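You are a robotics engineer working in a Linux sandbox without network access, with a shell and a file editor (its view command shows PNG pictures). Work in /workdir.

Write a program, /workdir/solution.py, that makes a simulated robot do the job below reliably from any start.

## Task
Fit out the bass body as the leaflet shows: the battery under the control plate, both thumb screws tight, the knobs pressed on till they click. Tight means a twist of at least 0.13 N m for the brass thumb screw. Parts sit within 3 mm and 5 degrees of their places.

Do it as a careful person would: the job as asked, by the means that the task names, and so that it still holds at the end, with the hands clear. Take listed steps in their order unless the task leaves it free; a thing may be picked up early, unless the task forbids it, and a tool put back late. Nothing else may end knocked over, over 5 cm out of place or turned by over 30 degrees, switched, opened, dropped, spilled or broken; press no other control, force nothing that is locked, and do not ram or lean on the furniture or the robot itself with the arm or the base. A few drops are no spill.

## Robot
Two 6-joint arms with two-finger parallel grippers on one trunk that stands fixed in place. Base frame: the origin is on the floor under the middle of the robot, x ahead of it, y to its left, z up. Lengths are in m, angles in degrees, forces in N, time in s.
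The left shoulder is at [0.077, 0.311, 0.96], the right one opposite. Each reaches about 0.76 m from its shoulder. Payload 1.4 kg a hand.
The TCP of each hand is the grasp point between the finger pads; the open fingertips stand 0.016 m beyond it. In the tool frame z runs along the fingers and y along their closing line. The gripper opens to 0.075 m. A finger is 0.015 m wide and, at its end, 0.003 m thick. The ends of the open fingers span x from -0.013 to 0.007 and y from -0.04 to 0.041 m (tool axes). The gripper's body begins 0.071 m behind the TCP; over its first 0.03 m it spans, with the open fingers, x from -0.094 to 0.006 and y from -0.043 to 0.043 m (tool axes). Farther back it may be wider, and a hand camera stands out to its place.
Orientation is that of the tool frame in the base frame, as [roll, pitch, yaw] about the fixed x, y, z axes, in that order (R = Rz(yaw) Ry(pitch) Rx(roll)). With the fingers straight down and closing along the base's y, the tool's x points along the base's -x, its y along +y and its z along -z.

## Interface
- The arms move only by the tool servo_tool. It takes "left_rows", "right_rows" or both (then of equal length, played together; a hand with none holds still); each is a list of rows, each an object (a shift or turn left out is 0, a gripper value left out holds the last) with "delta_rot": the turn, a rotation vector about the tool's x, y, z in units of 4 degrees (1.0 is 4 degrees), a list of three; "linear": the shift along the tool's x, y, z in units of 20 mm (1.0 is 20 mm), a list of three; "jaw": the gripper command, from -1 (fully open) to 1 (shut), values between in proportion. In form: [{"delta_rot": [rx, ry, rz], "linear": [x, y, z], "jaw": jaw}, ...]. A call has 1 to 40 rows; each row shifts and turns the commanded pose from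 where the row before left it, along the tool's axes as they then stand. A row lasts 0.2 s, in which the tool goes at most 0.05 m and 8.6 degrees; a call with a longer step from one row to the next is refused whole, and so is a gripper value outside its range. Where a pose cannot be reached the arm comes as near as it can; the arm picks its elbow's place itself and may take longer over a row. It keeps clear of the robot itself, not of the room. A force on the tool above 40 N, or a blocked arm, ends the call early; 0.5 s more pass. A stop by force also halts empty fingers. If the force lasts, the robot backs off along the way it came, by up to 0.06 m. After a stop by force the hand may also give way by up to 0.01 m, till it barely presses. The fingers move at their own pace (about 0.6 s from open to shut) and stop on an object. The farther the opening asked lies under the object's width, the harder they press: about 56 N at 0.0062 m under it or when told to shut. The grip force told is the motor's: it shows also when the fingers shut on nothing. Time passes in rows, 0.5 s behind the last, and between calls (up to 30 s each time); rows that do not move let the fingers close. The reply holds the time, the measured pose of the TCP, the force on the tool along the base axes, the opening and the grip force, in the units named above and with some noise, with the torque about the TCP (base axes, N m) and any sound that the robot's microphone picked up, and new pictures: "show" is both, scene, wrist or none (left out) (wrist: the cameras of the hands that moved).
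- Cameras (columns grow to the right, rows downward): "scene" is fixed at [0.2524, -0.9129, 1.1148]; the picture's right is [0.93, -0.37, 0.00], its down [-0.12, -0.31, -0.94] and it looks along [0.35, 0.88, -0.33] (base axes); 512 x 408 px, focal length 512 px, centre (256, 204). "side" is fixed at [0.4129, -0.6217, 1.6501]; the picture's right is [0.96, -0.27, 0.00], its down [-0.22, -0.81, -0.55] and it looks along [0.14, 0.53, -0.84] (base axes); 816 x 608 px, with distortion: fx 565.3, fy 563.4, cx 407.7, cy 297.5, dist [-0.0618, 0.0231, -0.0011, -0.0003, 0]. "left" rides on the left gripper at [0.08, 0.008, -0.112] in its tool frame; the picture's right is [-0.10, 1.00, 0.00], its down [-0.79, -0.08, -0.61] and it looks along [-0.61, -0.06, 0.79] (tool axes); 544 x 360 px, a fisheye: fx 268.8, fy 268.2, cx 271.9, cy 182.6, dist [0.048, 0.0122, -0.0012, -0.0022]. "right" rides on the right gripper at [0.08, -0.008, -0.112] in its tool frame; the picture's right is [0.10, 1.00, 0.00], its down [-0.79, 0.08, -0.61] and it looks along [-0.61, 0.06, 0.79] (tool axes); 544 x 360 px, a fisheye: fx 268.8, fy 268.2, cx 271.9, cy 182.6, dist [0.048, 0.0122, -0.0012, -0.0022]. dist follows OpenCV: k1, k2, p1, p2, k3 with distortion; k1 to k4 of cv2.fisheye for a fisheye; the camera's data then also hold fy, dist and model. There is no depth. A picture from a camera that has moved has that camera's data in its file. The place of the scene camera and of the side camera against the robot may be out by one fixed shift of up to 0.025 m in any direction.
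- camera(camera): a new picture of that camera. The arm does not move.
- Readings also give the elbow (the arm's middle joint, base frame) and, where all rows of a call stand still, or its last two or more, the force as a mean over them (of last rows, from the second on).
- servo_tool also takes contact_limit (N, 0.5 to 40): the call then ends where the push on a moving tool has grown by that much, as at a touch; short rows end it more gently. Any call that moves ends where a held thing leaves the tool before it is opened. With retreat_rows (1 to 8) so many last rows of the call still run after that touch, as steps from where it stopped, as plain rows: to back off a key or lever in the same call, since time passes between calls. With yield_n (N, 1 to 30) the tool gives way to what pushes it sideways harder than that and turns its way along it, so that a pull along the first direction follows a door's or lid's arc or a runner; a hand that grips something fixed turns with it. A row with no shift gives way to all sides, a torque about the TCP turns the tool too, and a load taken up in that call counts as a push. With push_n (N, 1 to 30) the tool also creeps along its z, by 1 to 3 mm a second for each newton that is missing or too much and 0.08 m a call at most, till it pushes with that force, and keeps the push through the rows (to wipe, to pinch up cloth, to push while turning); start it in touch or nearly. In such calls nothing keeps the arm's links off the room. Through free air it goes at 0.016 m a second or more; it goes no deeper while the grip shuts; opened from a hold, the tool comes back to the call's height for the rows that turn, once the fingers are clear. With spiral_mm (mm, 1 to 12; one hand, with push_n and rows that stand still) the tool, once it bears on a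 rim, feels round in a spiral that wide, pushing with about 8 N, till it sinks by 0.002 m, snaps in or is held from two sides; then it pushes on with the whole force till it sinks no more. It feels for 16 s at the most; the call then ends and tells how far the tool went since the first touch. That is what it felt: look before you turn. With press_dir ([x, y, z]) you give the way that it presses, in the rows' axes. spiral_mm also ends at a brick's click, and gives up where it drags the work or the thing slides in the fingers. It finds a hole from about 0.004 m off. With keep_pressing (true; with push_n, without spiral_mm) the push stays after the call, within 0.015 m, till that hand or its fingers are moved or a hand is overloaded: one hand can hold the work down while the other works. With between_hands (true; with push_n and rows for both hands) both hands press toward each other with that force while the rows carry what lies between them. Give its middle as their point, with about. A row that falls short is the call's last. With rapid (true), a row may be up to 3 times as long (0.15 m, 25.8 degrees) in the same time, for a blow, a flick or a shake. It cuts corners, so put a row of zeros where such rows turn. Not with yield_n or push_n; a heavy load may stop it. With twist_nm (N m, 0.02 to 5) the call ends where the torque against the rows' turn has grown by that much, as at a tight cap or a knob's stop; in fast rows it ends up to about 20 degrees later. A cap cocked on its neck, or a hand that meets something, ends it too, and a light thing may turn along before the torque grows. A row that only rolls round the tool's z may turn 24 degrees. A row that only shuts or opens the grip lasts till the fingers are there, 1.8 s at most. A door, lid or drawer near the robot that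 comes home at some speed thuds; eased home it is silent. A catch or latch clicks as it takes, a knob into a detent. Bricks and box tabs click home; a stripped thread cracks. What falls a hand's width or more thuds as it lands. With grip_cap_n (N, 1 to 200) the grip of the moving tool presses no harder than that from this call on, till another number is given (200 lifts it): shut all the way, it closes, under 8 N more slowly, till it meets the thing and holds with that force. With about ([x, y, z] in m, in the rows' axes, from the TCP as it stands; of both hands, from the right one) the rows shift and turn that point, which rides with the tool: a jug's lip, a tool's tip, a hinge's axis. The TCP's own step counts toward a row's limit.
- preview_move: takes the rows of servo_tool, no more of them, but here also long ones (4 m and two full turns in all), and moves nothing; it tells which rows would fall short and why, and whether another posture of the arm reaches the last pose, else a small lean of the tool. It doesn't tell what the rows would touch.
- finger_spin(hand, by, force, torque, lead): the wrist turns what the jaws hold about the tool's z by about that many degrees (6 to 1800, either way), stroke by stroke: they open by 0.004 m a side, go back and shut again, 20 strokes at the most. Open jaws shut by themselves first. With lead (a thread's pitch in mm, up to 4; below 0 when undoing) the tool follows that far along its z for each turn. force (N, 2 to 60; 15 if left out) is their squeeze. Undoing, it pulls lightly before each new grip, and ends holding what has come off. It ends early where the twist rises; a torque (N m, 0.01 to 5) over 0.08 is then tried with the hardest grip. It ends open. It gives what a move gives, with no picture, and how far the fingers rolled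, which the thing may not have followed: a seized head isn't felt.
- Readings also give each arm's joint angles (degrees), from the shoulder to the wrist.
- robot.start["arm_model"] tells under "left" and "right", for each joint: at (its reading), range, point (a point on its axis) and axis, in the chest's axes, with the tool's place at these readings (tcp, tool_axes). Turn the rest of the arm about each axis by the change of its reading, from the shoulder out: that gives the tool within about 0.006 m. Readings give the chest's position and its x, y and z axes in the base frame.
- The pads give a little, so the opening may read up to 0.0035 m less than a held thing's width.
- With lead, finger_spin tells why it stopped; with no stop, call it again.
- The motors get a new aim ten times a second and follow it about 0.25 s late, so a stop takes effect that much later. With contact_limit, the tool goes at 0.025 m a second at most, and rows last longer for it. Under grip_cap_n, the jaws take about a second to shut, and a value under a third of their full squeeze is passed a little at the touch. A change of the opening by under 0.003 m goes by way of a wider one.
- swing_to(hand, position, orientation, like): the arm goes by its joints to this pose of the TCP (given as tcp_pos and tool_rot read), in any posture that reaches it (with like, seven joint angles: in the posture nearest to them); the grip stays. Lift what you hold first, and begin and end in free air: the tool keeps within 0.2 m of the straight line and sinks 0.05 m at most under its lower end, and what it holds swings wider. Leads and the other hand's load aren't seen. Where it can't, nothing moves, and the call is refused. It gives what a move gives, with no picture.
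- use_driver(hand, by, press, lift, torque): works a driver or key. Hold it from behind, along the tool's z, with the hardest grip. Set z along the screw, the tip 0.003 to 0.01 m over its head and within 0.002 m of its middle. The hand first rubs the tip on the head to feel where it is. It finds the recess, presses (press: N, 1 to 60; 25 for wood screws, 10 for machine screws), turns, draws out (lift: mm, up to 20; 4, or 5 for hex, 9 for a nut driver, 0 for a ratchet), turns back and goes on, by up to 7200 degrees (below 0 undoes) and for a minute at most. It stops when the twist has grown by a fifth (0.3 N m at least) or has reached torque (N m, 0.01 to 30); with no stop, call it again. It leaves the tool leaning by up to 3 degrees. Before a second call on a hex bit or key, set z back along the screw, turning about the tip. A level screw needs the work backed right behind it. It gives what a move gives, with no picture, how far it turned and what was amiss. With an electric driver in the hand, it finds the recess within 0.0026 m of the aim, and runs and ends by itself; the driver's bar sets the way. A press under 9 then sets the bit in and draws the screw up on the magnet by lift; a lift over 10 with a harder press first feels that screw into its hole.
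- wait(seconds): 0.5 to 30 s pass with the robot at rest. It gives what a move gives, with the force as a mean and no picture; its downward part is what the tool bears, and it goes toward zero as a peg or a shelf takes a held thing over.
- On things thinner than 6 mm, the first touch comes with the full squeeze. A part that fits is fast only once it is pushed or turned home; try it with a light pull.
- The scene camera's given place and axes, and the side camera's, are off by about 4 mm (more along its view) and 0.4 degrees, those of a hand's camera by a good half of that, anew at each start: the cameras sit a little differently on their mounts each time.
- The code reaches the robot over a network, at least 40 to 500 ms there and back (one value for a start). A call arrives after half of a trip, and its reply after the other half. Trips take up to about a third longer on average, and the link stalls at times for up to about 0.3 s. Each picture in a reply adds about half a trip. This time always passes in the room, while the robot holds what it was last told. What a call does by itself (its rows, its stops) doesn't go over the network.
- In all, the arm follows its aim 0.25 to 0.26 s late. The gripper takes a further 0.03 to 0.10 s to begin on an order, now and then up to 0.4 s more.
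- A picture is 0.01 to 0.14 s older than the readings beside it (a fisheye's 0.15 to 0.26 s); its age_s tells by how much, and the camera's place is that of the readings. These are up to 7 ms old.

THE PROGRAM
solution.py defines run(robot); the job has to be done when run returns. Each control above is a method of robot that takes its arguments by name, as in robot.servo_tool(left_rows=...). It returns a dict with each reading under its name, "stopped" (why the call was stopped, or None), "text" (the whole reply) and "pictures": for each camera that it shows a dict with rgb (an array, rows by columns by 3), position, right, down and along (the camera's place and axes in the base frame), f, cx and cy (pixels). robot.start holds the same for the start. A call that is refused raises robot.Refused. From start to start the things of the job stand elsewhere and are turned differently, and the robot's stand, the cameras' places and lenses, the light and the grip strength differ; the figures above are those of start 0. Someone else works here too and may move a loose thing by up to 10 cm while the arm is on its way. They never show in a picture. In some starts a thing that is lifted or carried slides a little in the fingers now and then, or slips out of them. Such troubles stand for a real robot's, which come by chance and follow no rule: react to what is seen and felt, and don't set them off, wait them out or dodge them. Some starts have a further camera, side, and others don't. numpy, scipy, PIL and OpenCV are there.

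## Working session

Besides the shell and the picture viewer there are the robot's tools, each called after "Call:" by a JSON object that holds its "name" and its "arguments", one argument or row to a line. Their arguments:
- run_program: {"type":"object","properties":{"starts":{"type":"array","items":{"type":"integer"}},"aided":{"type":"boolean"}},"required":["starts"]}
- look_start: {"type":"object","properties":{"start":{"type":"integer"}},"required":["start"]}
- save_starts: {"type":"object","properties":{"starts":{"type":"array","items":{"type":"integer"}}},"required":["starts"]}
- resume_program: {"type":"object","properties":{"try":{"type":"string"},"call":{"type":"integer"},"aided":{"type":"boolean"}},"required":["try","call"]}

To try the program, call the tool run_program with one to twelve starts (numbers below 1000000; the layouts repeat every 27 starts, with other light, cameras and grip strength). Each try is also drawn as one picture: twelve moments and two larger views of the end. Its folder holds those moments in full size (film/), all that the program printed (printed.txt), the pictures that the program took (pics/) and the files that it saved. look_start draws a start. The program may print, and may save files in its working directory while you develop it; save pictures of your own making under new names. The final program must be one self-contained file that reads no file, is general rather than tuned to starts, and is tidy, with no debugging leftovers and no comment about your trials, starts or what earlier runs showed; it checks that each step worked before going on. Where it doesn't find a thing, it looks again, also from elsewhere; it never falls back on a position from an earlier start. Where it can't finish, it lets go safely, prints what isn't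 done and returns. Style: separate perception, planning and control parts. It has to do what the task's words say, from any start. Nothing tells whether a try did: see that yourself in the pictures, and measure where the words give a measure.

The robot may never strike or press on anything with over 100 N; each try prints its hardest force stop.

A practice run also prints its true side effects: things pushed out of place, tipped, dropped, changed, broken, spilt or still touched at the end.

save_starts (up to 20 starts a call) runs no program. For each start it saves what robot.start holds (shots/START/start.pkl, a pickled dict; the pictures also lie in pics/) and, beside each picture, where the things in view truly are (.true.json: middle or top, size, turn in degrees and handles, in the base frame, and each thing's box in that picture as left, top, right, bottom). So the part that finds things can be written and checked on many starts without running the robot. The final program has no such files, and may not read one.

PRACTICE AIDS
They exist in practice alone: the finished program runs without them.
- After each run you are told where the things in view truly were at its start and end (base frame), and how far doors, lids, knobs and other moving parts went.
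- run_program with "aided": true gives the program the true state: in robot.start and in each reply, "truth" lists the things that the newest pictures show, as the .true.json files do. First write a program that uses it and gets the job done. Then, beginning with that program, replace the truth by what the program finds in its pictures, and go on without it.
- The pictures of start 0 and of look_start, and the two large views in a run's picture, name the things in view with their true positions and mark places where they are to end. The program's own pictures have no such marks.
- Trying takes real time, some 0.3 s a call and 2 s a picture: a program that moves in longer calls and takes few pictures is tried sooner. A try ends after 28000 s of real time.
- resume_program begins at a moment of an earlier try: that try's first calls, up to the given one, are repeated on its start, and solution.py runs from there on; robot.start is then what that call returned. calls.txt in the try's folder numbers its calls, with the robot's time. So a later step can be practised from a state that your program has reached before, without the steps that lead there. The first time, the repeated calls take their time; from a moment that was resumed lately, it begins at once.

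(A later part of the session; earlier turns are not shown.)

```bash
cd /workdir; cat > tr.py <<'E'
import json,glob
def truth(i):
    out=[]
    for f in sorted(glob.glob(f'/workdir/shots/{i}/pics/*.true.json')):
        for t in json.load(open(f))['things']:
            if not any(t['name']==o['name'] and t.get('centre')==o.get('centre') for o in out): out.append(t)
    return out
E
python3 -c "
from tr import *
import collections
D=collections.defaultdict(list)
for i in range(20):
    T=truth(i)
    print(i,len(T),end='; ')
    for t in T: D[t['name']].append((i,t))
print()
for n,l in D.items():
    print(n, set(tuple(t['size']) for i,t in l), set(k for i,t in l for k in t))
    import numpy as np
    C=np.array([t['centre'] for i,t in l]); print('  range',C.min(0),C.max(0),'tilts',collections.Counter(t['tilt'] for i,t in l))
    if n in('sunburst bass body','control plate','brass thumb screw'):
        for i,t in l: print('   ',i,t['centre'],t['yaw'],t['tilt'],t['foot_top_z'])
"
```

```text
0 16; 1 16; 2 16; 3 16; 4 16; 5 16; 6 16; 7 16; 8 16; 9 16; 10 16; 11 16; 12 16; 13 16; 14 16; 15 16; 16 16; 17 16; 18 16; 19 16; 
sunburst bass body {(0.512, 0.327, 0.057)} {'name', 'centre', 'box', 'tilt', 'foot_top_z', 'yaw', 'size'}
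  range [ 0.453 -0.114  0.749] [0.605 0.109 0.749] tilts Counter({0: 20})
    0 [0.603, 0.045, 0.749] 0.0 0 [0.72, 0.777]
    1 [0.509, -0.059, 0.749] -1.0 0 [0.72, 0.777]
    2 [0.453, -0.004, 0.749] 0.0 0 [0.72, 0.777]
    3 [0.456, 0.038, 0.749] -1.0 0 [0.72, 0.777]
    4 [0.507, -0.057, 0.749] 177.0 0 [0.72, 0.777]
    5 [0.503, -0.006, 0.749] -3.0 0 [0.72, 0.777]
    6 [0.559, 0.056, 0.749] -1.0 0 [0.72, 0.777]
    7 [0.603, -0.055, 0.749] 0.0 0 [0.72, 0.777]
    8 [0.603, -0.005, 0.749] 0.0 0 [0.72, 0.777]
    9 [0.511, -0.058, 0.749] -3.0 0 [0.72, 0.777]
    10 [0.512, -0.012, 0.749] 0.0 0 [0.72, 0.777]
    11 [0.553, -0.005, 0.749] 0.0 0 [0.72, 0.777]
    12 [0.51, 0.036, 0.749] -2.0 0 [0.72, 0.777]
    13 [0.562, 0.109, 0.749] 1.0 0 [0.72, 0.777]
    14 [0.553, -0.105, 0.749] 0.0 0 [0.72, 0.777]
    15 [0.553, -0.064, 0.749] 0.0 0 [0.72, 0.777]
    16 [0.513, 0.001, 0.749] 0.0 0 [0.72, 0.777]
    17 [0.508, 0.055, 0.749] 1.0 0 [0.72, 0.777]
    18 [0.605, -0.048, 0.749] -2.0 0 [0.72, 0.777]
    19 [0.502, -0.114, 0.749] -1.0 0 [0.72, 0.777]
long black pickup {(0.02, 0.094, 0.024)} {'name', 'centre', 'box', 'tilt', 'foot_top_z', 'yaw', 'size'}
  range [0.256 0.13  0.732] [0.777 0.448 0.737] tilts Counter({0: 20})
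short cream pickup {(0.028, 0.055, 0.024)} {'name', 'centre', 'box', 'tilt', 'foot_top_z', 'yaw', 'size'}
  range [0.203 0.129 0.732] [0.705 0.499 0.737] tilts Counter({0: 40})
brass saddle {(0.022, 0.015, 0.015)} {'name', 'centre', 'box', 'tilt', 'foot_top_z', 'yaw', 'size'}
  range [0.213 0.094 0.727] [0.778 0.522 0.732] tilts Counter({0: 80})
rosewood thumb rest {(0.064, 0.014, 0.016)} {'name', 'centre', 'box', 'tilt', 'foot_top_z', 'yaw', 'size'}
  range [ 0.241 -0.503  0.728] [ 0.69  -0.22   0.733] tilts Counter({0: 20})
blue block battery {(0.048, 0.026, 0.017)} {'name', 'centre', 'box', 'tilt', 'foot_top_z', 'yaw', 'size'}
  range [ 0.249 -0.515  0.728] [ 0.707 -0.173  0.733] tilts Counter({0: 20})
control plate {(0.166, 0.05, 0.029)} {'name', 'centre', 'box', 'tilt', 'foot_top_z', 'yaw', 'size'}
  range [ 0.502 -0.399  0.734] [ 0.704 -0.197  0.742] tilts Counter({0: 13, 3: 3, 2: 2, 1: 1, 7: 1})
    0 [0.663, -0.247, 0.742] -90.0 0 [0.728, 0.757]
    1 [0.641, -0.354, 0.735] -107.0 1 [0.72, 0.75]
    2 [0.502, -0.299, 0.742] 83.0 0 [0.728, 0.757]
    3 [0.513, -0.247, 0.742] -90.0 0 [0.728, 0.757]
    4 [0.515, -0.399, 0.741] 22.0 2 [0.724, 0.759]
    5 [0.563, -0.297, 0.742] -90.0 0 [0.728, 0.757]
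    6 [0.613, -0.247, 0.742] -90.0 0 [0.728, 0.757]
    7 [0.663, -0.347, 0.742] -90.0 0 [0.728, 0.757]
    8 [0.648, -0.303, 0.742] -91.0 0 [0.728, 0.757]
    9 [0.563, -0.347, 0.742] -90.0 0 [0.728, 0.757]
    10 [0.514, -0.247, 0.741] 1.0 2 [0.724, 0.759]
    11 [0.704, -0.27, 0.734] 70.0 0 [0.72, 0.749]
    12 [0.563, -0.247, 0.742] -90.0 0 [0.728, 0.757]
    13 [0.613, -0.197, 0.742] -90.0 0 [0.728, 0.757]
    14 [0.53, -0.351, 0.741] 29.0 7 [0.724, 0.759]
    15 [0.613, -0.347, 0.742] -90.0 0 [0.728, 0.757]
    16 [0.568, -0.272, 0.742] -88.0 3 [0.724, 0.76]
    17 [0.558, -0.216, 0.742] 91.0 3 [0.723, 0.761]
    18 [0.656, -0.376, 0.742] 101.0 3 [0.724, 0.761]
    19 [0.563, -0.397, 0.742] -90.0 0 [0.728, 0.757]
brass thumb screw {(0.02, 0.02, 0.02)} {'name', 'centre', 'box', 'tilt', 'foot_top_z', 'yaw', 'size'}
  range [ 0.237 -0.515  0.73 ] [ 0.783 -0.114  0.735] tilts Counter({0: 32, 90: 4, 180: 3, 21: 1})
    0 [0.453, -0.137, 0.73] -180.0 90 [0.718, 0.742]
    0 [0.762, -0.271, 0.73] -43.0 0 [0.72, 0.74]
    1 [0.3, -0.323, 0.735] 114.0 0 [0.725, 0.745]
    1 [0.343, -0.48, 0.73] -50.0 180 [0.72, 0.74]
    2 [0.302, -0.474, 0.73] 120.0 0 [0.72, 0.741]
    2 [0.615, -0.219, 0.73] -132.0 0 [0.72, 0.74]
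    3 [0.59, -0.277, 0.73] 87.0 0 [0.72, 0.74]
    3 [0.564, -0.205, 0.73] -67.0 0 [0.72, 0.74]
    4 [0.479, -0.515, 0.73] -87.0 0 [0.72, 0.741]
    4 [0.366, -0.382, 0.735] -54.0 0 [0.725, 0.745]
    5 [0.516, -0.465, 0.73] -63.0 0 [0.72, 0.741]
    5 [0.491, -0.383, 0.735] 173.0 0 [0.725, 0.745]
    6 [0.533, -0.361, 0.73] 48.0 0 [0.72, 0.74]
    6 [0.544, -0.114, 0.73] 109.0 180 [0.72, 0.74]
    7 [0.345, -0.313, 0.73] 49.0 0 [0.72, 0.74]
    7 [0.398, -0.421, 0.735] 97.0 21 [0.72, 0.75]
    8 [0.47, -0.189, 0.73] 0.0 90 [0.718, 0.742]
    8 [0.447, -0.346, 0.735] -47.0 0 [0.725, 0.745]
    9 [0.238, -0.302, 0.73] -101.0 0 [0.72, 0.74]
    9 [0.302, -0.465, 0.73] -165.0 90 [0.718, 0.742]
    10 [0.376, -0.308, 0.735] -31.0 0 [0.725, 0.745]
    10 [0.64, -0.243, 0.73] 3.0 0 [0.72, 0.74]
    11 [0.495, -0.339, 0.735] 73.0 0 [0.725, 0.745]
    11 [0.45, -0.224, 0.735] -34.0 0 [0.725, 0.745]
    12 [0.429, -0.247, 0.735] 118.0 0 [0.725, 0.745]
    12 [0.629, -0.316, 0.73] 152.0 0 [0.72, 0.74]
    13 [0.509, -0.332, 0.73] -23.0 0 [0.72, 0.74]
    13 [0.494, -0.25, 0.735] -36.0 0 [0.725, 0.745]
    14 [0.298, -0.416, 0.73] 179.0 0 [0.72, 0.74]
    14 [0.334, -0.295, 0.73] 126.0 0 [0.72, 0.74]
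    15 [0.687, -0.365, 0.73] -137.0 0 [0.72, 0.74]
    15 [0.328, -0.28, 0.73] 89.0 90 [0.718, 0.742]
    16 [0.367, -0.168, 0.73] -169.0 180 [0.72, 0.74]
    16 [0.237, -0.213, 0.73] -42.0 0 [0.72, 0.74]
    17 [0.646, -0.246, 0.73] 108.0 0 [0.72, 0.74]
    17 [0.403, -0.18, 0.735] -46.0 0 [0.725, 0.745]
    18 [0.477, -0.472, 0.73] -125.0 0 [0.72, 0.74]
    18 [0.783, -0.262, 0.73] 116.0 0 [0.72, 0.74]
    19 [0.43, -0.442, 0.735] -17.0 0 [0.725, 0.745]
    19 [0.364, -0.452, 0.735] 145.0 0 [0.725, 0.745]
black control knob {(0.02, 0.02, 0.019)} {'name', 'centre', 'box', 'tilt', 'foot_top_z', 'yaw', 'size'}
  range [ 0.206 -0.539  0.729] [ 0.742 -0.146  0.734] tilts Counter({0: 60})
```

View /workdir/runs/002_start1/pics/000_side.png

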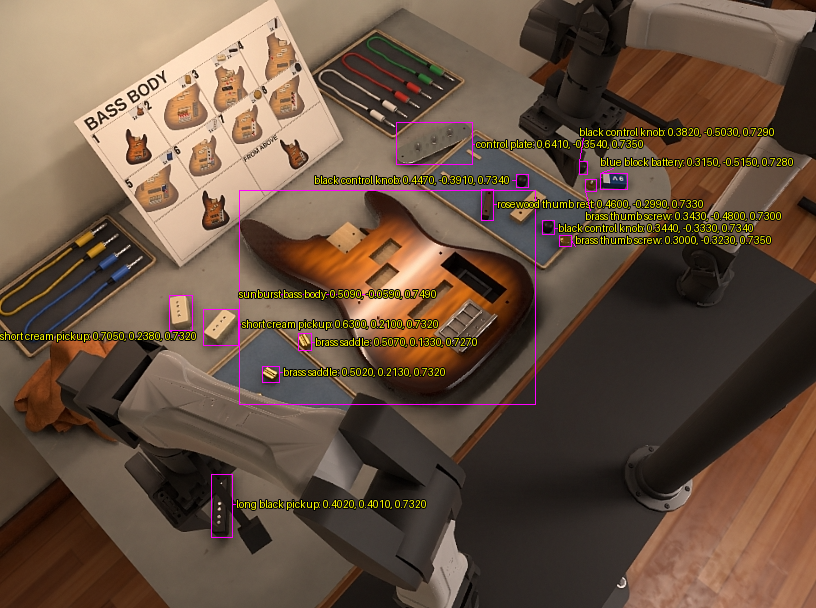

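Call:
{"name": "save_starts", "arguments": {
  "starts": [20,21,22,23,24,25,26,27,28,31,54,58,1000,1001,1002,50003,50004,50005,900006,900007]
}}

```text
shots/20: start.pkl, pics/000_scene.true.json, pics/000_right.true.json, pics/000_left.true.json, pics/000_side.true.json
shots/21: start.pkl, pics/000_scene.true.json, pics/000_right.true.json, pics/000_left.true.json, pics/000_side.true.json
shots/22: start.pkl, pics/000_scene.true.json, pics/000_right.true.json, pics/000_left.true.json, pics/000_side.true.json
shots/23: start.pkl, pics/000_scene.true.json, pics/000_right.true.json, pics/000_left.true.json, pics/000_side.true.json
shots/24: start.pkl, pics/000_scene.true.json, pics/000_right.true.json, pics/000_left.true.json, pics/000_side.true.json
shots/25: start.pkl, pics/000_scene.true.json, pics/000_right.true.json, pics/000_left.true.json, pics/000_side.true.json
shots/26: start.pkl, pics/000_scene.true.json, pics/000_right.true.json, pics/000_left.true.json, pics/000_side.true.json
shots/27: start.pkl, pics/000_scene.true.json, pics/000_right.true.json, pics/000_left.true.json, pics/000_side.true.json
shots/28: start.pkl, pics/000_scene.true.json, pics/000_right.true.json, pics/000_left.true.json, pics/000_side.true.json
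shots/31: start.pkl, pics/000_scene.true.json, pics/000_right.true.json, pics/000_left.true.json, pics/000_side.true.json
shots/54: start.pkl, pics/000_scene.true.json, pics/000_right.true.json, pics/000_left.true.json, pics/000_side.true.json
shots/58: start.pkl, pics/000_scene.true.json, pics/000_right.true.json, pics/000_left.true.json, pics/000_side.true.json
shots/1000: start.pkl, pics/000_scene.true.json, pics/000_right.true.json, pics/000_left.true.json, pics/000_side.true.json
shots/1001: start.pkl, pics/000_scene.true.json, pics/000_right.true.json, pics/000_left.true.json, pics/000_side.true.json
shots/1002: start.pkl, pics/000_scene.true.json, pics/000_right.true.json, pics/000_left.true.json, pics/000_side.true.json
shots/50003: start.pkl, pics/000_scene.true.json, pics/000_right.true.json, pics/000_left.true.json, pics/000_side.true.json
shots/50004: start.pkl, pics/000_scene.true.json, pics/000_right.true.json, pics/000_left.true.json, pics/000_side.true.json
shots/50005: start.pkl, pics/000_scene.true.json, pics/000_right.true.json, pics/000_left.true.json, pics/000_side.true.json
shots/900006: start.pkl, pics/000_scene.true.json, pics/000_right.true.json, pics/000_left.true.json, pics/000_side.true.json
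shots/900007: start.pkl, pics/000_scene.true.json, pics/000_right.true.json, pics/000_left.true.json, pics/000_side.true.json
```

```bash
cd /workdir; python3 -c "
from tr import *
import pickle,os
L=sorted([int(x) for x in os.listdir('shots')],key=lambda i:(i%27,i))
for i in L:
    T=truth(i)
    d=pickle.load(open(f'shots/{i}/start.pkl','rb'))
    s=f'{i%27:2d} {i:6d} {len(T)} '
    for n in('sunburst bass body','control plate','brass thumb screw'):
        for t in T:
            if t['name']==n: s+=f\"{n[-5:]} {t['centre'][0]:.3f},{t['centre'][1]:.3f} y{t['yaw']:.0f} t{t['tilt']} | \"
    s+=str([(t['name'],t['tilt']) for t in T if t['tilt'] and t['name'] not in ('control plate','brass thumb screw')])
    print(s)
"; df -h . ; pip list 2>/dev/null; which gcc g++ cc clang
```

```text
 0      0 16  body 0.603,0.045 y0 t0 | plate 0.663,-0.247 y-90 t0 | screw 0.453,-0.137 y-180 t90 | screw 0.762,-0.271 y-43 t0 | []
 0     27 16  body 0.603,0.045 y0 t0 | plate 0.663,-0.247 y-90 t0 | screw 0.453,-0.137 y-180 t90 | screw 0.762,-0.271 y-43 t0 | []
 0     54 16  body 0.603,0.045 y0 t0 | plate 0.663,-0.247 y-90 t0 | screw 0.453,-0.137 y-180 t90 | screw 0.762,-0.271 y-43 t0 | []
 0  50004 16  body 0.603,0.045 y0 t0 | plate 0.663,-0.247 y-90 t0 | screw 0.453,-0.137 y-180 t90 | screw 0.762,-0.271 y-43 t0 | []
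 1      1 16  body 0.509,-0.059 y-1 t0 | plate 0.641,-0.354 y-107 t1 | screw 0.300,-0.323 y114 t0 | screw 0.343,-0.480 y-50 t180 | []
 1     28 16  body 0.509,-0.059 y-1 t0 | plate 0.641,-0.354 y-107 t1 | screw 0.300,-0.323 y114 t0 | screw 0.343,-0.480 y-50 t180 | []
 1   1000 16  body 0.509,-0.059 y-1 t0 | plate 0.641,-0.354 y-107 t1 | screw 0.300,-0.323 y114 t0 | screw 0.343,-0.480 y-50 t180 | []
 1  50005 16  body 0.509,-0.059 y-1 t0 | plate 0.641,-0.354 y-107 t1 | screw 0.300,-0.323 y114 t0 | screw 0.343,-0.480 y-50 t180 | []
 2      2 16  body 0.453,-0.004 y0 t0 | plate 0.502,-0.299 y83 t0 | screw 0.302,-0.474 y120 t0 | screw 0.615,-0.219 y-132 t0 | []
 2   1001 16  body 0.453,-0.004 y0 t0 | plate 0.502,-0.299 y83 t0 | screw 0.302,-0.474 y120 t0 | screw 0.615,-0.219 y-132 t0 | []
 3      3 16  body 0.456,0.038 y-1 t0 | plate 0.513,-0.247 y-90 t0 | screw 0.590,-0.277 y87 t0 | screw 0.564,-0.205 y-67 t0 | []
 3   1002 16  body 0.456,0.038 y-1 t0 | plate 0.513,-0.247 y-90 t0 | screw 0.590,-0.277 y87 t0 | screw 0.564,-0.205 y-67 t0 | []
 4      4 16  body 0.507,-0.057 y177 t0 | plate 0.515,-0.399 y22 t2 | screw 0.479,-0.515 y-87 t0 | screw 0.366,-0.382 y-54 t0 | []
 4     31 16  body 0.507,-0.057 y177 t0 | plate 0.515,-0.399 y22 t2 | screw 0.479,-0.515 y-87 t0 | screw 0.366,-0.382 y-54 t0 | []
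 4     58 16  body 0.507,-0.057 y177 t0 | plate 0.515,-0.399 y22 t2 | screw 0.479,-0.515 y-87 t0 | screw 0.366,-0.382 y-54 t0 | []
 5      5 16  body 0.503,-0.006 y-3 t0 | plate 0.563,-0.297 y-90 t0 | screw 0.516,-0.465 y-63 t0 | screw 0.491,-0.383 y173 t0 | []
 6      6 16  body 0.559,0.056 y-1 t0 | plate 0.613,-0.247 y-90 t0 | screw 0.533,-0.361 y48 t0 | screw 0.544,-0.114 y109 t180 | []
 7      7 16  body 0.603,-0.055 y0 t0 | plate 0.663,-0.347 y-90 t0 | screw 0.345,-0.313 y49 t0 | screw 0.398,-0.421 y97 t21 | []
 8      8 16  body 0.603,-0.005 y0 t0 | plate 0.648,-0.303 y-91 t0 | screw 0.470,-0.189 y0 t90 | screw 0.447,-0.346 y-47 t0 | []
 9      9 16  body 0.511,-0.058 y-3 t0 | plate 0.563,-0.347 y-90 t0 | screw 0.238,-0.302 y-101 t0 | screw 0.302,-0.465 y-165 t90 | []
10     10 16  body 0.512,-0.012 y0 t0 | plate 0.514,-0.247 y1 t2 | screw 0.376,-0.308 y-31 t0 | screw 0.640,-0.243 y3 t0 | []
11     11 16  body 0.553,-0.005 y0 t0 | plate 0.704,-0.270 y70 t0 | screw 0.495,-0.339 y73 t0 | screw 0.450,-0.224 y-34 t0 | []
12     12 16  body 0.510,0.036 y-2 t0 | plate 0.563,-0.247 y-90 t0 | screw 0.429,-0.247 y118 t0 | screw 0.629,-0.316 y152 t0 | []
13     13 16  body 0.562,0.109 y1 t0 | plate 0.613,-0.197 y-90 t0 | screw 0.509,-0.332 y-23 t0 | screw 0.494,-0.250 y-36 t0 | []
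14     14 16  body 0.553,-0.105 y0 t0 | plate 0.530,-0.351 y29 t7 | screw 0.298,-0.416 y179 t0 | screw 0.334,-0.295 y126 t0 | []
15     15 16  body 0.553,-0.064 y0 t0 | plate 0.613,-0.347 y-90 t0 | screw 0.687,-0.365 y-137 t0 | screw 0.328,-0.280 y89 t90 | []
15 900006 16  body 0.553,-0.065 y0 t0 | plate 0.613,-0.347 y-90 t0 | screw 0.687,-0.366 y-137 t0 | screw 0.328,-0.280 y89 t90 | []
16     16 16  body 0.513,0.001 y0 t0 | plate 0.568,-0.272 y-88 t3 | screw 0.367,-0.168 y-169 t180 | screw 0.237,-0.213 y-42 t0 | []
16 900007 16  body 0.513,0.001 y0 t0 | plate 0.568,-0.272 y-88 t3 | screw 0.367,-0.168 y-169 t180 | screw 0.237,-0.213 y-42 t0 | []
17     17 16  body 0.508,0.055 y1 t0 | plate 0.558,-0.216 y91 t3 | screw 0.646,-0.246 y108 t0 | screw 0.403,-0.180 y-46 t0 | []
18     18 16  body 0.605,-0.048 y-2 t0 | plate 0.656,-0.376 y101 t3 | screw 0.477,-0.472 y-125 t0 | screw 0.783,-0.262 y116 t0 | []
19     19 16  body 0.502,-0.114 y-1 t0 | plate 0.563,-0.397 y-90 t0 | screw 0.430,-0.442 y-17 t0 | screw 0.364,-0.452 y145 t0 | []
20     20 16  body 0.456,0.088 y-2 t0 | plate 0.578,-0.244 y85 t2 | screw 0.409,-0.150 y149 t0 | screw 0.283,-0.344 y38 t0 | []
21     21 16  body 0.469,0.053 y-1 t0 | plate 0.513,-0.247 y-90 t0 | screw 0.291,-0.380 y-17 t0 | screw 0.202,-0.286 y161 t0 | []
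22     22 16  body 0.605,-0.066 y0 t0 | plate 0.663,-0.347 y-90 t0 | screw 0.351,-0.443 y-48 t0 | screw 0.545,-0.299 y59 t0 | []
23     23 16  body 0.557,-0.068 y-1 t0 | plate 0.613,-0.347 y-90 t0 | screw 0.691,-0.298 y124 t0 | screw 0.489,-0.409 y175 t0 | []
24     24 16  body 0.517,0.049 y0 t0 | plate 0.557,-0.245 y-90 t0 | screw 0.244,-0.227 y-71 t0 | screw 0.536,-0.401 y-1 t0 | []
25     25 16  body 0.550,0.012 y0 t0 | plate 0.613,-0.297 y-90 t0 | screw 0.323,-0.187 y41 t0 | screw 0.298,-0.287 y32 t0 | []
26     26 16  body 0.560,-0.064 y2 t0 | plate 0.613,-0.347 y-90 t0 | screw 0.302,-0.319 y24 t0 | screw 0.513,-0.277 y-10 t0 | []
26  50003 16  body 0.560,-0.064 y2 t0 | plate 0.613,-0.347 y-90 t0 | screw 0.302,-0.319 y24 t0 | screw 0.513,-0.277 y-10 t0 | []
Filesystem      Size  Used Avail Use% Mounted on
/dev/vda        252G  1.6G   80G   2% /which: no gcc in (/usr/local/sbin:/usr/local/bin:/usr/sbin:/usr/bin:/sbin:/bin)
which: no g++ in (/usr/local/sbin:/usr/local/bin:/usr/sbin:/usr/bin:/sbin:/bin)
which: no cc in (/usr/local/sbin:/usr/local/bin:/usr/sbin:/usr/bin:/sbin:/bin)
which: no clang in (/usr/local/sbin:/usr/local/bin:/usr/sbin:/usr/bin:/sbin:/bin)
```

```bash
mkdir -p /workdir/dev; cd /workdir; cat > dev/kin0.py <<'E'
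import numpy as np, pickle, time
from scipy.spatial.transform import Rotation as Rot
J=[0,1,3,4,5,6]
def rv(v): return Rot.from_rotvec(v).as_matrix()
def logR(R): return Rot.from_matrix(R).as_rotvec()
def pose(R,p):
    T=np.eye(4); T[:3,:3]=R; T[:3,3]=p; return T
def inv(T): return pose(T[:3,:3].T,-T[:3,:3].T@T[:3,3])
def Rz(a): return rv([0,0,np.radians(a)])
def Ry(a): return rv([0,np.radians(a),0])
def Rx(a): return rv([np.radians(a),0,0])
DOWN=np.diag([-1.,1,-1])
class Kin:
    def __init__(s,start,hand):
        m=start['arm_model'][hand]
        s.at=np.radians(np.array(m['at'])[J]); s.rng=np.radians(np.array(m['range'])[J])
        c=np.array([0,0,0.96])
        s.P=np.array(m['point'])[J]+c; s.A=np.array(m['axis'])[J]; s.A/=np.linalg.norm(s.A,axis=1)[:,None]
        u,_,v=np.linalg.svd(np.array(m['tool_axes']).T)
        s.T0=pose(u@v,np.array(m['tcp'])+c)
    def fk(s,q,jac=False):
        T=np.eye(4); ax=[];pt=[]
        for i in range(6):
            ax.append(T[:3,:3]@s.A[i]); pt.append(T[:3,:3]@s.P[i]+T[:3,3])
            R=rv(s.A[i]*(q[i]-s.at[i])); T=T@pose(R,s.P[i]-R@s.P[i])
        T=T@s.T0
        if not jac: return T
        ax=np.array(ax);pt=np.array(pt)
        return T,np.vstack([np.cross(ax,T[:3,3]-pt).T,ax.T])
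    def ik(s,T,q):
        q=np.array(q,float)
        for it in range(60):
            F,Jm=s.fk(q,True)
            e=np.r_[T[:3,3]-F[:3,3],logR(T[:3,:3]@F[:3,:3].T)]
            if np.abs(e).max()<1e-5: return q
            d=np.linalg.solve(Jm.T@Jm+1e-5*np.eye(6),Jm.T@e)
            q=np.clip(q+d*min(1,0.4/np.abs(d).max()),s.rng[:,0],s.rng[:,1])
        return None
def read_pose(r,h): return pose(Rot.from_euler('xyz',r[h+'_tool_rot'],degrees=True).as_matrix(),r[h+'_tcp_pos'])
LOG=[]
class Arm:
    def __init__(s,robot,hand):
        s.r=robot;s.h=hand;s.k=Kin(robot.start,hand);s.last=robot.start
        s.cmd=read_pose(robot.start,hand)
    @property
    def q(s): return np.radians(np.array(s.last[s.h+'_joint angles'])[J])
    @property
    def T(s): return read_pose(s.last,s.h)
    def rows(s,T,step=0.04,turn=8,n=None):
        A=s.cmd; w=logR(A[:3,:3].T@T[:3,:3]); d=T[:3,3]-A[:3,3]
        if n is None: n=max(1,int(np.ceil(max(np.linalg.norm(d)/step,np.degrees(np.linalg.norm(w))/turn))))
        out=[]
        for i in range(n):
            R=A[:3,:3]@rv(w*i/n)
            out.append({'linear':list(R.T@d/n/0.02),'delta_rot':list(np.degrees(w)/n/4)})
        return out
    def log(s,r,tag):
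        s.last=r; d={k:v for k,v in r.items()}; d['cmd']=s.cmd.copy(); d['hand']=s.h; d['tag']=tag; LOG.append(d)
        return r
    def go(s,T,show=None,jaw=None,still=0,tag='',step=0.04,turn=8,n=None,**kw):
        rows=s.rows(T,step,turn,n)+[{} for _ in range(still)]
        if jaw is not None: rows[0]['jaw']=jaw
        if show: kw['show']=show
        while len(rows)>40:
            s.r.servo_tool(**{s.h+'_rows':rows[:40]}); rows=rows[40:]
        r=s.r.servo_tool(**{s.h+'_rows':rows},**kw); s.cmd=T.copy()
        if r['stopped']: print('STOP',tag,r['stopped'])
        return s.log(r,tag)
    def swing(s,T,like=None,tag=''):
        kw={}
        if like is not None: kw['like']=list(np.insert(np.degrees(like),2,0))
        r=s.r.swing_to(hand=s.h,position=list(T[:3,3]),orientation=list(Rot.from_matrix(T[:3,:3]).as_euler('xyz',degrees=True)),**kw); s.cmd=T.copy()
        return s.log(r,tag)
    def err(s):
        qc=s.k.ik(s.cmd,s.q)
        return f"t={s.last['time']} dp={np.round((s.T[:3,3]-s.cmd[:3,3])*1000,1)} dq={None if qc is None else np.round(np.degrees(s.q-qc),2)} F={s.last[s.h+'_wrist_force']} M={s.last[s.h+'_wrist_torque']}"
def save(): pickle.dump(LOG,open('log.pkl','wb'))
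E
cat dev/kin0.py > solution.py; cat >> solution.py <<'E'
def run(robot):
    a=Arm(robot,'right')
    np.set_printoptions(suppress=True,linewidth=200)
    print(a.k.fk(a.q),a.T)
    try:
        r=a.go(a.cmd,still=2); print(r['text']); print(a.err())
        T=pose(DOWN,[0.40,-0.30,0.90])
        r=a.go(T); print(r['text']); print(a.err())
        for i in range(3):
            a.go(a.cmd); print(a.err())
        print(robot.preview_move(right_rows=[{'linear':[-20,0,0]}]))
        print(robot.preview_move(right_rows=[{'linear':[0,0,0]}]))
        r=a.swing(T); print(r['text']); print(a.err())
        for ax in range(3):
            for sg in (1,-1):
                for i in range(7):
                    T=a.cmd.copy(); T[ax,3]+=sg*0.002
                    a.go(T); print(ax,sg,np.round(a.T[:3,3]*1000,1),a.err())
        r=robot.wait(seconds=2); print(r['text'])
        r=robot.camera(camera='right'); print(r['text'], r.keys())
        print(r['truth'][:2])
    finally: save()
E
```

```text
(no output)
```

Call:
{"name": "run_program", "arguments": {
  "starts": [3],
  "aided": true
}}

```text
start 3: the program ran to its end; ended at 44 s after 52 calls; force stops 0; side effects: none; picture: runs/004_start3/film.png
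truly, at the start (base frame, m): sunburst bass body middle [0.456, 0.038, 0.749], turned -1.0 degrees; long black pickup middle [0.503, 0.329, 0.737], turned 0.0 degrees; short cream pickup middle [0.407, 0.47, 0.732], turned -11.0 degrees; short cream pickup middle [0.203, 0.278, 0.732], turned -149.0 degrees; brass saddle middle [0.213, 0.371, 0.727], turned 84.0 degrees; brass saddle middle [0.549, 0.343, 0.727], turned -168.0 degrees; brass saddle middle [0.588, 0.382, 0.727], turned -61.0 degrees; brass saddle middle [0.218, 0.428, 0.727], turned -19.0 degrees; rosewood thumb rest middle [0.252, -0.368, 0.728], turned 176.0 degrees; blue block battery middle [0.405, -0.224, 0.733], turned 140.0 degrees; control plate middle [0.513, -0.247, 0.742], turned -90.0 degrees; brass thumb screw middle [0.59, -0.277, 0.73], turned 87.0 degrees; brass thumb screw middle [0.564, -0.205, 0.73], turned -67.0 degrees; black control knob middle [0.206, -0.253, 0.729], turned -93.0 degrees; black control knob middle [0.371, -0.166, 0.734], turned -163.0 degrees; black control knob middle [0.326, -0.216, 0.734], turned 28.0 degrees
truly, at the end (base frame, m): sunburst bass body middle [0.456, 0.038, 0.749], turned -1.0 degrees; long black pickup middle [0.503, 0.329, 0.737], turned 0.0 degrees; short cream pickup middle [0.407, 0.47, 0.732], turned -11.0 degrees; short cream pickup middle [0.203, 0.278, 0.732], turned -149.0 degrees; brass saddle middle [0.213, 0.371, 0.727], turned 84.0 degrees; brass saddle middle [0.549, 0.343, 0.727], turned -168.0 degrees; brass saddle middle [0.588, 0.382, 0.727], turned -61.0 degrees; brass saddle middle [0.218, 0.428, 0.727], turned -19.0 degrees; rosewood thumb rest middle [0.252, -0.368, 0.728], turned 176.0 degrees; blue block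 battery middle [0.405, -0.224, 0.733], turned 140.0 degrees; control plate middle [0.513, -0.247, 0.742], turned -90.0 degrees; brass thumb screw middle [0.59, -0.277, 0.73], turned 87.0 degrees; brass thumb screw middle [0.564, -0.205, 0.73], turned -67.0 degrees; black control knob middle [0.206, -0.253, 0.729], turned -93.0 degrees; black control knob middle [0.371, -0.166, 0.734], turned -163.0 degrees; black control knob middle [0.326, -0.216, 0.734], turned 28.0 degrees
 399.8 -300.9  907. ] t=33.7 dp=[-0.2 -0.9 -3. ] dq=[-0.01  0.2   0.45 -0.45  0.3   0.1 ] F=[0.4, 0.9, -1.3] M=[-0.09, 0.0, -0.02]
2 1 [ 399.8 -300.6  908.4] t=34.5 dp=[-0.2 -0.6 -3.6] dq=[-0.01  0.29  0.49 -0.57  0.3   0.1 ] F=[-0.6, 0.0, -1.6] M=[-0.08, -0.02, 0.0]
2 1 [ 398.9 -301.2  909.7] t=35.4 dp=[-1.1 -1.2 -4.3] dq=[-0.11  0.26  0.64 -0.6   0.3  -0.  ] F=[-0.6, 1.1, -0.9] M=[-0.05, 0.02, -0.03]
2 -1 [ 399.3 -301.1  909.5] t=36.4 dp=[-0.7 -1.1 -2.5] dq=[-0.11  0.19  0.39 -0.27  0.3  -0.  ] F=[1.5, 0.8, -0.8] M=[-0.03, 0.0, -0.03]
2 -1 [ 399.9 -301.4  909.4] t=37.2 dp=[-0.1 -1.4 -0.6] dq=[-0.11  0.1   0.05 -0.05  0.3  -0.1 ] F=[3.2, 0.9, 0.6] M=[-0.04, 0.07, 0.03]
2 -1 [ 399.7 -301.4  907.3] t=38.0 dp=[-0.3 -1.4 -0.7] dq=[-0.11  0.02  0.11 -0.03  0.3  -0.1 ] F=[1.6, 0.5, 0.3] M=[-0.07, 0.01, -0.03]
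2 -1 [ 399.8 -301.4  905.8] t=38.8 dp=[-0.2 -1.4 -0.2] dq=[-0.11 -0.07  0.08 -0.    0.3  -0.1 ] F=[1.5, 0.1, 0.2] M=[-0.03, 0.04, 0.0]
2 -1 [ 400.3 -300.8  904.2] t=39.6 dp=[ 0.3 -0.8  0.2] dq=[-0.01 -0.16  0.05 -0.18  0.3  -0.  ] F=[1.1, -0.3, 1.0] M=[-0.04, 0.02, 0.03]
2 -1 [ 401.  -301.2  903.3] t=40.5 dp=[ 1.  -1.2  1.3] dq=[-0.01 -0.16 -0.08 -0.16  0.3  -0.1 ] F=[0.5, 0.0, 0.5] M=[-0.03, 0.03, -0.03]
2 -1 [ 400.7 -301.   901.6] t=41.3 dp=[ 0.7 -1.   1.6] dq=[-0.11 -0.35  0.   -0.14  0.3  -0.1 ] F=[5.1, 0.0, 1.7] M=[-0.04, 0.05, -0.01]
time: 43.9
left_tcp_pos: [0.2973, 0.1532, 0.9887]
left_tool_rot: [-179.6, -0.1, -179.9]
left_wrist_force: [0.1, -0.9, 0.2]
left_mean force: [0.08, 0.21, -0.11]
left_wrist_torque: [0.0, -0.03, -0.01]
left_finger_gap: 0.0749
left_grip_force: 0.0
left_joint angles: [27.4, 9.7, 0.0, 92.1, 78.0, 89.6, 27.5]
left_elbow: [0.1159, 0.2713, 1.2201]
right_tcp_pos: [0.4004, -0.301, 0.9015]
right_tool_rot: [-179.7, 0.3, 180.0]
right_wrist_force: [0.9, 0.1, 0.1]
right_mean force: [0.6, 0.07, 0.55]
right_wrist_torque: [-0.05, 0.0, 0.02]
right_finger_gap: 0.0751
right_grip_force: 0.0
right_joint angles: [0.0, 26.3, 0.0, 90.0, 63.4, 90.3, -0.1]
right_elbow: [0.1973, -0.2966, 1.1975]
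chest position: [0.0, 0.0, 0.9601]
chest axes: [[1.0, 0.0, 0.0], [0.0, 1.0, 0.0], [0.0, 0.0, 1.0]]
taken dict_keys(['stopped', 'text', 'taken', 'truth', 'pictures'])
[{'name': 'sunburst bass body', 'centre': [0.456, 0.038, 0.749], 'size': [0.512, 0.327, 0.057], 'yaw': -1.0, 'tilt': 0, 'foot_top_z': [0.72, 0.777]}, {'name': 'long black pickup', 'centre': [0.503, 0.329, 0.737], 'size': [0.02, 0.094, 0.024], 'yaw': 0.0, 'tilt': 0, 'foot_top_z': [0.725, 0.749]}]
```

```bash
cd /workdir; ls runs/004_start3 runs/004_start3/*/ | head -50; grep -v "^left\|^chest\|^right_[efgw]" runs/004_start3/printed.txt | cut -c1-260 | head -85; head -5 runs/004_start3/calls.txt | cut -c1-300
```

```text
runs/004_start3:
calls.txt
film
film.png
log.pkl
pics
printed.txt
solution.py

runs/004_start3/film/:
00_0s.png
01_6s.png
02_11s.png
03_11s.png
04_16s.png
05_22s.png
06_27s.png
07_33s.png
08_38s.png
09_38s.png
10_44s.png
11_44s.png

runs/004_start3/pics/:
000_left.json
000_left.png
000_right.json
000_right.png
000_scene.json
000_scene.png
000_side.json
000_side.png
060_right.json
060_right.png
[[-0.99998626  0.00001555  0.00524139  0.3121129 ]
 [ 0.00007529  0.99993505  0.01139693 -0.1200826 ]
 [-0.00524088  0.01139716 -0.99992132  0.95064812]
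 [ 0.          0.          0.          1.        ]] [[-0.99998629 -0.00005483  0.00523568  0.3121    ]
 [-0.          0.99994517  0.01047178 -0.1201    ]
 [-0.00523596  0.01047164 -0.99993146  0.9506    ]
 [ 0.          0.          0.          1.        ]]
time: 1.2
right_tcp_pos: [0.3122, -0.1199, 0.9506]
right_tool_rot: [179.4, 0.3, -180.0]
right_mean force: [0.06, 0.04, 0.33]
right_joint angles: [31.1, 16.0, 0.0, 92.9, 70.5, 89.6, 31.1]
right joints allow a turn about the tool's z of: [90.0, -160.0]
t=1.2 dp=[0.1 0.2 0. ] dq=[-0.02 -0.02  0.02 -0.02 -0.05 -0.02] F=[-0.7, -0.2, 0.7] M=[0.0, 0.02, 0.01]
time: 3.0
right_tcp_pos: [0.3981, -0.3026, 0.9009]
right_tool_rot: [-179.7, 0.1, 180.0]
right_joint angles: [-0.3, 26.0, 0.0, 90.6, 63.2, 90.3, -0.2]
right joints allow a turn about the tool's z of: [120.0, -120.0]
t=3.0 dp=[-1.9 -2.6  0.9] dq=[-0.31 -0.55  0.6  -0.24  0.3  -0.2 ] F=[-4.7, 0.1, -2.0] M=[-0.06, 0.0, -0.02]
t=3.9 dp=[-1.8 -2.7  1. ] dq=[-0.31 -0.55  0.6  -0.24  0.3  -0.2 ] F=[-2.6, 0.0, -0.8] M=[-0.05, 0.0, -0.01]
t=4.7 dp=[-1.8 -2.7  1. ] dq=[-0.31 -0.55  0.6  -0.24  0.3  -0.2 ] F=[-2.5, 0.3, -1.2] M=[-0.06, -0.03, -0.01]
t=5.5 dp=[-1.8 -2.7  1. ] dq=[-0.31 -0.55  0.6  -0.24  0.3  -0.2 ] F=[-1.7, -1.2, 0.0] M=[-0.05, -0.01, -0.02]
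{'stopped': None, 'text': 'right hand would fall short: row 1 (row 1: joint 4 at its end (1 is at the shoulder); short by 0.284 m and 0.0 degrees; no clear posture reaches the last pose from here)', 'right hand would fall short': 'row 1 (row 1: joint 4 at its 
{'stopped': None, 'text': 'every row is in reach', 'every row is in reach': '', 'truth': [{'name': 'sunburst bass body', 'centre': [0.456, 0.038, 0.749], 'size': [0.512, 0.327, 0.057], 'yaw': -1.0, 'tilt': 0, 'foot_top_z': [0.72, 0.777]}, {'name': 'long black 
time: 6.5
right_tcp_pos: [0.3985, -0.3018, 0.9006]
right_tool_rot: [-179.7, 0.2, 180.0]
right_joint angles: [-0.1, 26.0, 0.0, 90.6, 63.2, 90.3, -0.1]
t=6.5 dp=[-1.5 -1.8  0.6] dq=[-0.11 -0.55  0.6  -0.24  0.3  -0.1 ] F=[-2.7, 0.2, -0.4] M=[-0.02, 0.02, 0.01]
0 1 [ 401.  -301.9  900.3] t=7.4 dp=[-1.  -1.9  0.3] dq=[-0.21 -0.49  0.65 -0.46  0.3  -0.2 ] F=[-2.5, -0.6, -1.4] M=[-0.05, 0.01, 0.0]
0 1 [ 403.1 -301.2  901. ] t=8.2 dp=[-0.9 -1.2  1. ] dq=[-0.01 -0.73  0.7  -0.47  0.3  -0.1 ] F=[1.8, -0.5, 0.5] M=[-0.06, 0.01, 0.03]
0 1 [ 405.3 -301.8  900.3] t=9.0 dp=[-0.7 -1.8  0.3] dq=[-0.11 -0.57  0.66 -0.49  0.3  -0.1 ] F=[-3.7, 0.3, -1.0] M=[-0.07, -0.04, -0.03]
0 1 [ 407.3 -301.3  900.5] t=9.8 dp=[-0.7 -1.3  0.5] dq=[-0.01 -0.61  0.73 -0.61  0.3  -0.1 ] F=[-8.3, 0.0, -1.5] M=[-0.06, 0.04, 0.04]
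0 1 [ 408.9 -301.6  900.3] t=10.7 dp=[-1.1 -1.6  0.3] dq=[-0.11 -0.75  1.   -0.74  0.3  -0.1 ] F=[-4.1, 0.2, -0.6] M=[-0.07, -0.03, 0.0]
0 1 [ 411.1 -301.8  901. ] t=11.5 dp=[-0.9 -1.8  1. ] dq=[-0.11 -0.7   0.77 -0.57  0.3  -0.1 ] F=[-3.0, -0.5, 0.1] M=[-0.07, 0.0, 0.0]
0 1 [ 413.5 -302.1  901.5] t=12.3 dp=[-0.5 -2.1  1.5] dq=[-0.21 -0.65  0.55 -0.3   0.3  -0.1 ] F=[-3.7, 0.3, -1.5] M=[-0.05, -0.05, -0.03]
0 -1 [ 413.  -301.7  901.3] t=13.1 dp=[ 1.  -1.7  1.3] dq=[-0.11 -0.2  -0.03 -0.17  0.3  -0.1 ] F=[0.5, -0.1, 1.5] M=[-0.04, -0.04, 0.03]
0 -1 [ 408.6 -301.8  897.3] t=13.9 dp=[-1.4 -1.8 -2.7] dq=[-0.11  0.15  0.4  -0.24  0.3  -0.1 ] F=[2.9, 0.0, 0.4] M=[-0.04, 0.0, 0.01]
0 -1 [ 407.5 -301.4  897.6] t=14.7 dp=[-0.5 -1.4 -2.4] dq=[-0.11  0.29  0.23 -0.21  0.3  -0.1 ] F=[2.5, 0.3, 0.2] M=[-0.04, 0.04, 0.01]
0 -1 [ 405.3 -301.8  898.5] t=15.6 dp=[-0.7 -1.8 -1.5] dq=[-0.11  0.13  0.16 -0.09  0.3  -0.1 ] F=[2.1, -0.2, 1.5] M=[-0.01, 0.05, 0.01]
0 -1 [ 403.1 -301.9  898.8] t=16.4 dp=[-0.9 -1.9 -1.2] dq=[-0.21  0.07  0.2   0.03  0.3  -0.1 ] F=[3.0, -0.2, 0.1] M=[-0.06, 0.02, -0.05]
0 -1 [ 401.9 -302.2  898.6] t=17.2 dp=[-0.1 -2.2 -1.4] dq=[-0.21  0.21  0.05 -0.06  0.3  -0.1 ] F=[2.4, 0.3, -0.6] M=[-0.07, 0.05, -0.05]
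0 -1 [ 399.4 -301.7  898.5] t=18.1 dp=[-0.6 -1.7 -1.5] dq=[-0.11  0.15  0.2  -0.15  0.3  -0.1 ] F=[4.6, 0.7, 0.9] M=[-0.06, 0.06, 0.02]
1 1 [ 399.4 -300.7  898.2] t=18.9 dp=[-0.6 -2.7 -1.8] dq=[-0.3   0.15  0.21 -0.15  0.3  -0.2 ] F=[0.0, -0.6, 0.4] M=[-0.07, 0.02, 0.03]
1 1 [ 399.6 -298.8  898.4] t=19.7 dp=[-0.4 -2.8 -1.6] dq=[-0.3   0.14  0.21 -0.15  0.3  -0.3 ] F=[-3.3, -0.7, 0.2] M=[-0.05, 0.04, 0.06]
1 1 [ 399.2 -297.4  898.4] t=20.5 dp=[-0.8 -3.4 -1.6] dq=[-0.4   0.14  0.22 -0.15  0.3  -0.4 ] F=[0.5, -0.1, -0.1] M=[-0.05, 0.01, -0.01]
1 1 [ 398.7 -294.2  897.8] t=21.3 dp=[-1.3 -2.2 -2.2] dq=[-0.2   0.03  0.43 -0.25  0.3  -0.19] F=[-0.9, -0.8, -0.5] M=[-0.04, 0.03, 0.05]
1 1 [ 398.2 -292.2  897.8] t=22.1 dp=[-1.8 -2.2 -2.2] dq=[-0.2   0.02  0.45 -0.26  0.3  -0.29] F=[-5.4, -1.5, -1.6] M=[-0.08, -0.01, 0.04]
1 1 [ 398.7 -289.9  897.9] t=23.0 dp=[-1.3 -1.9 -2.1] dq=[-0.2   0.01  0.56 -0.26  0.3  -0.19] F=[0.1, -0.4, -0.1] M=[-0.06, -0.01, 0.0]
1 1 [ 398.6 -288.   898. ] t=23.9 dp=[-1.4 -2.  -2. ] dq=[-0.19 -0.01  0.59 -0.27  0.2  -0.19] F=[0.6, -0.4, -0.8] M=[-0.03, 0.01, 0.07]
1 -1 [ 398.5 -288.7  898.1] t=24.7 dp=[-1.5 -0.7 -1.9] dq=[ 0.    0.01  0.46 -0.26  0.2   0.01] F=[-1.1, 1.0, 1.0] M=[-0.08, -0.04, -0.04]
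1 -1 [ 398.5 -290.4  898.1] t=25.5 dp=[-1.5 -0.4 -1.9] dq=[ 0.    0.02  0.44 -0.26  0.3   0.21] F=[-2.9, 1.3, -1.1] M=[-0.03, -0.01, -0.04]
1 -1 [ 398.7 -291.6  898. ] t=26.3 dp=[-1.3  0.4 -2. ] dq=[ 0.2   0.03  0.43 -0.25  0.3   0.21] F=[-0.4, -0.3, -0.8] M=[-0.06, -0.02, 0.0]
1 -1 [ 398.9 -293.7  898.2] t=27.2 dp=[-1.1  0.3 -1.8] dq=[ 0.1   0.04  0.42 -0.25  0.3   0.1 ] F=[0.9, 1.4, -0.4] M=[-0.07, 0.0, -0.09]
1 -1 [ 399.  -295.8  898.2] t=28.0 dp=[-1.   0.2 -1.8] dq=[ 0.2   0.04  0.41 -0.25  0.3   0.2 ] F=[-0.2, 0.7, -0.6] M=[-0.05, -0.01, -0.04]
1 -1 [ 399.4 -298.2  898.1] t=28.8 dp=[-0.6 -0.2 -1.9] dq=[ 0.1   0.05  0.41 -0.35  0.3   0.2 ] F=[1.2, -0.5, 0.1] M=[-0.05, -0.03, -0.03]
1 -1 [ 399.4 -300.6  898.2] t=29.6 dp=[-0.6 -0.6 -1.8] dq=[-0.01  0.05  0.4  -0.34  0.3   0.1 ] F=[2.8, 1.4, 0.4] M=[-0.05, 0.03, -0.06]
2 1 [ 398.7 -300.1  898.7] t=30.4 dp=[-1.3 -0.1 -3.3] dq=[ 0.09  0.04  0.72 -0.56  0.3   0.2 ] F=[0.8, -0.3, -1.7] M=[-0.04, -0.01, 0.0]
2 1 [ 399.4 -300.6  900.8] t=31.2 dp=[-0.6 -0.6 -3.2] dq=[-0.01  0.14  0.55 -0.48  0.3   0.1 ] F=[-0.6, -0.4, -1.2] M=[-0.05, -0.05, -0.02]
2 1 [ 399.5 -300.4  902.9] t=32.1 dp=[-0.5 -0.4 -3.1] dq=[ 0.09  0.23  0.38 -0.5   0.3   0.1 ] F=[-0.4, 0.2, -0.8] M=[-0.08, 0.0, -0.02]
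2 1 [ 398.7 -300.9  904.5] t=32.9 dp=[-1.3 -0.9 -3.5] dq=[-0.01  0.12  0.71 -0.53  0.3  -0.  ] F=[0.4, 0.1, -1.0] M=[-0.08, -0.01, -0.01]
2 1 [ 399.8 -300.9  907. ] t=33.7 dp=[-0.2 -0.9 -3. ] dq=[-0.01  0.2   0.45 -0.45  0.3   0.1 ] F=[0.4, 0.9, -1.3] M=[-0.09, 0.0, -0.02]
2 1 [ 399.8 -300.6  908.4] t=34.5 dp=[-0.2 -0.6 -3.6] dq=[-0.01  0.29  0.49 -0.57  0.3   0.1 ] F=[-0.6, 0.0, -1.6] M=[-0.08, -0.02, 0.0]
2 1 [ 398.9 -301.2  909.7] t=35.4 dp=[-1.1 -1.2 -4.3] dq=[-0.11  0.26  0.64 -0.6   0.3  -0.  ] F=[-0.6, 1.1, -0.9] M=[-0.05, 0.02, -0.03]
2 -1 [ 399.3 -301.1  909.5] t=36.4 dp=[-0.7 -1.1 -2.5] dq=[-0.11  0.19  0.39 -0.27  0.3  -0.  ] F=[1.5, 0.8, -0.8] M=[-0.03, 0.0, -0.03]
2 -1 [ 399.9 -301.4  909.4] t=37.2 dp=[-0.1 -1.4 -0.6] dq=[-0.11  0.1   0.05 -0.05  0.3  -0.1 ] F=[3.2, 0.9, 0.6] M=[-0.04, 0.07, 0.03]
2 -1 [ 399.7 -301.4  907.3] t=38.0 dp=[-0.3 -1.4 -0.7] dq=[-0.11  0.02  0.11 -0.03  0.3  -0.1 ] F=[1.6, 0.5, 0.3] M=[-0.07, 0.01, -0.03]
2 -1 [ 399.8 -301.4  905.8] t=38.8 dp=[-0.2 -1.4 -0.2] dq=[-0.11 -0.07  0.08 -0.    0.3  -0.1 ] F=[1.5, 0.1, 0.2] M=[-0.03, 0.04, 0.0]
2 -1 [ 400.3 -300.8  904.2] t=39.6 dp=[ 0.3 -0.8  0.2] dq=[-0.01 -0.16  0.05 -0.18  0.3  -0.  ] F=[1.1, -0.3, 1.0] M=[-0.04, 0.02, 0.03]
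2 -1 [ 401.  -301.2  903.3] t=40.5 dp=[ 1.  -1.2  1.3] dq=[-0.01 -0.16 -0.08 -0.16  0.3  -0.1 ] F=[0.5, 0.0, 0.5] M=[-0.03, 0.03, -0.03]
2 -1 [ 400.7 -301.   901.6] t=41.3 dp=[ 0.7 -1.   1.6] dq=[-0.11 -0.35  0.   -0.14  0.3  -0.1 ] F=[5.1, 0.0, 1.7] M=[-0.04, 0.05, -0.01]
time: 43.9
right_tcp_pos: [0.4004, -0.301, 0.9015]
right_tool_rot: [-179.7, 0.3, 180.0]
right_mean force: [0.6, 0.07, 0.55]
right_joint angles: [0.0, 26.3, 0.0, 90.0, 63.4, 90.3, -0.1]
taken dict_keys(['stopped', 'text', 'taken', 'truth', 'pictures'])
[{'name': 'sunburst bass body', 'centre': [0.456, 0.038, 0.749], 'size': [0.512, 0.327, 0.057], 'yaw': -1.0, 'tilt': 0, 'foot_top_z': [0.72, 0.777]}, {'name': 'long black pickup', 'centre': [0.503, 0.329, 0.737], 'size': [0.02, 0.094, 0.024], 'yaw': 0.0, 'tilt
1 1.2 s servo_tool
2 3.0 s servo_tool
3 3.9 s servo_tool
4 4.7 s servo_tool
5 5.5 s servo_tool
```

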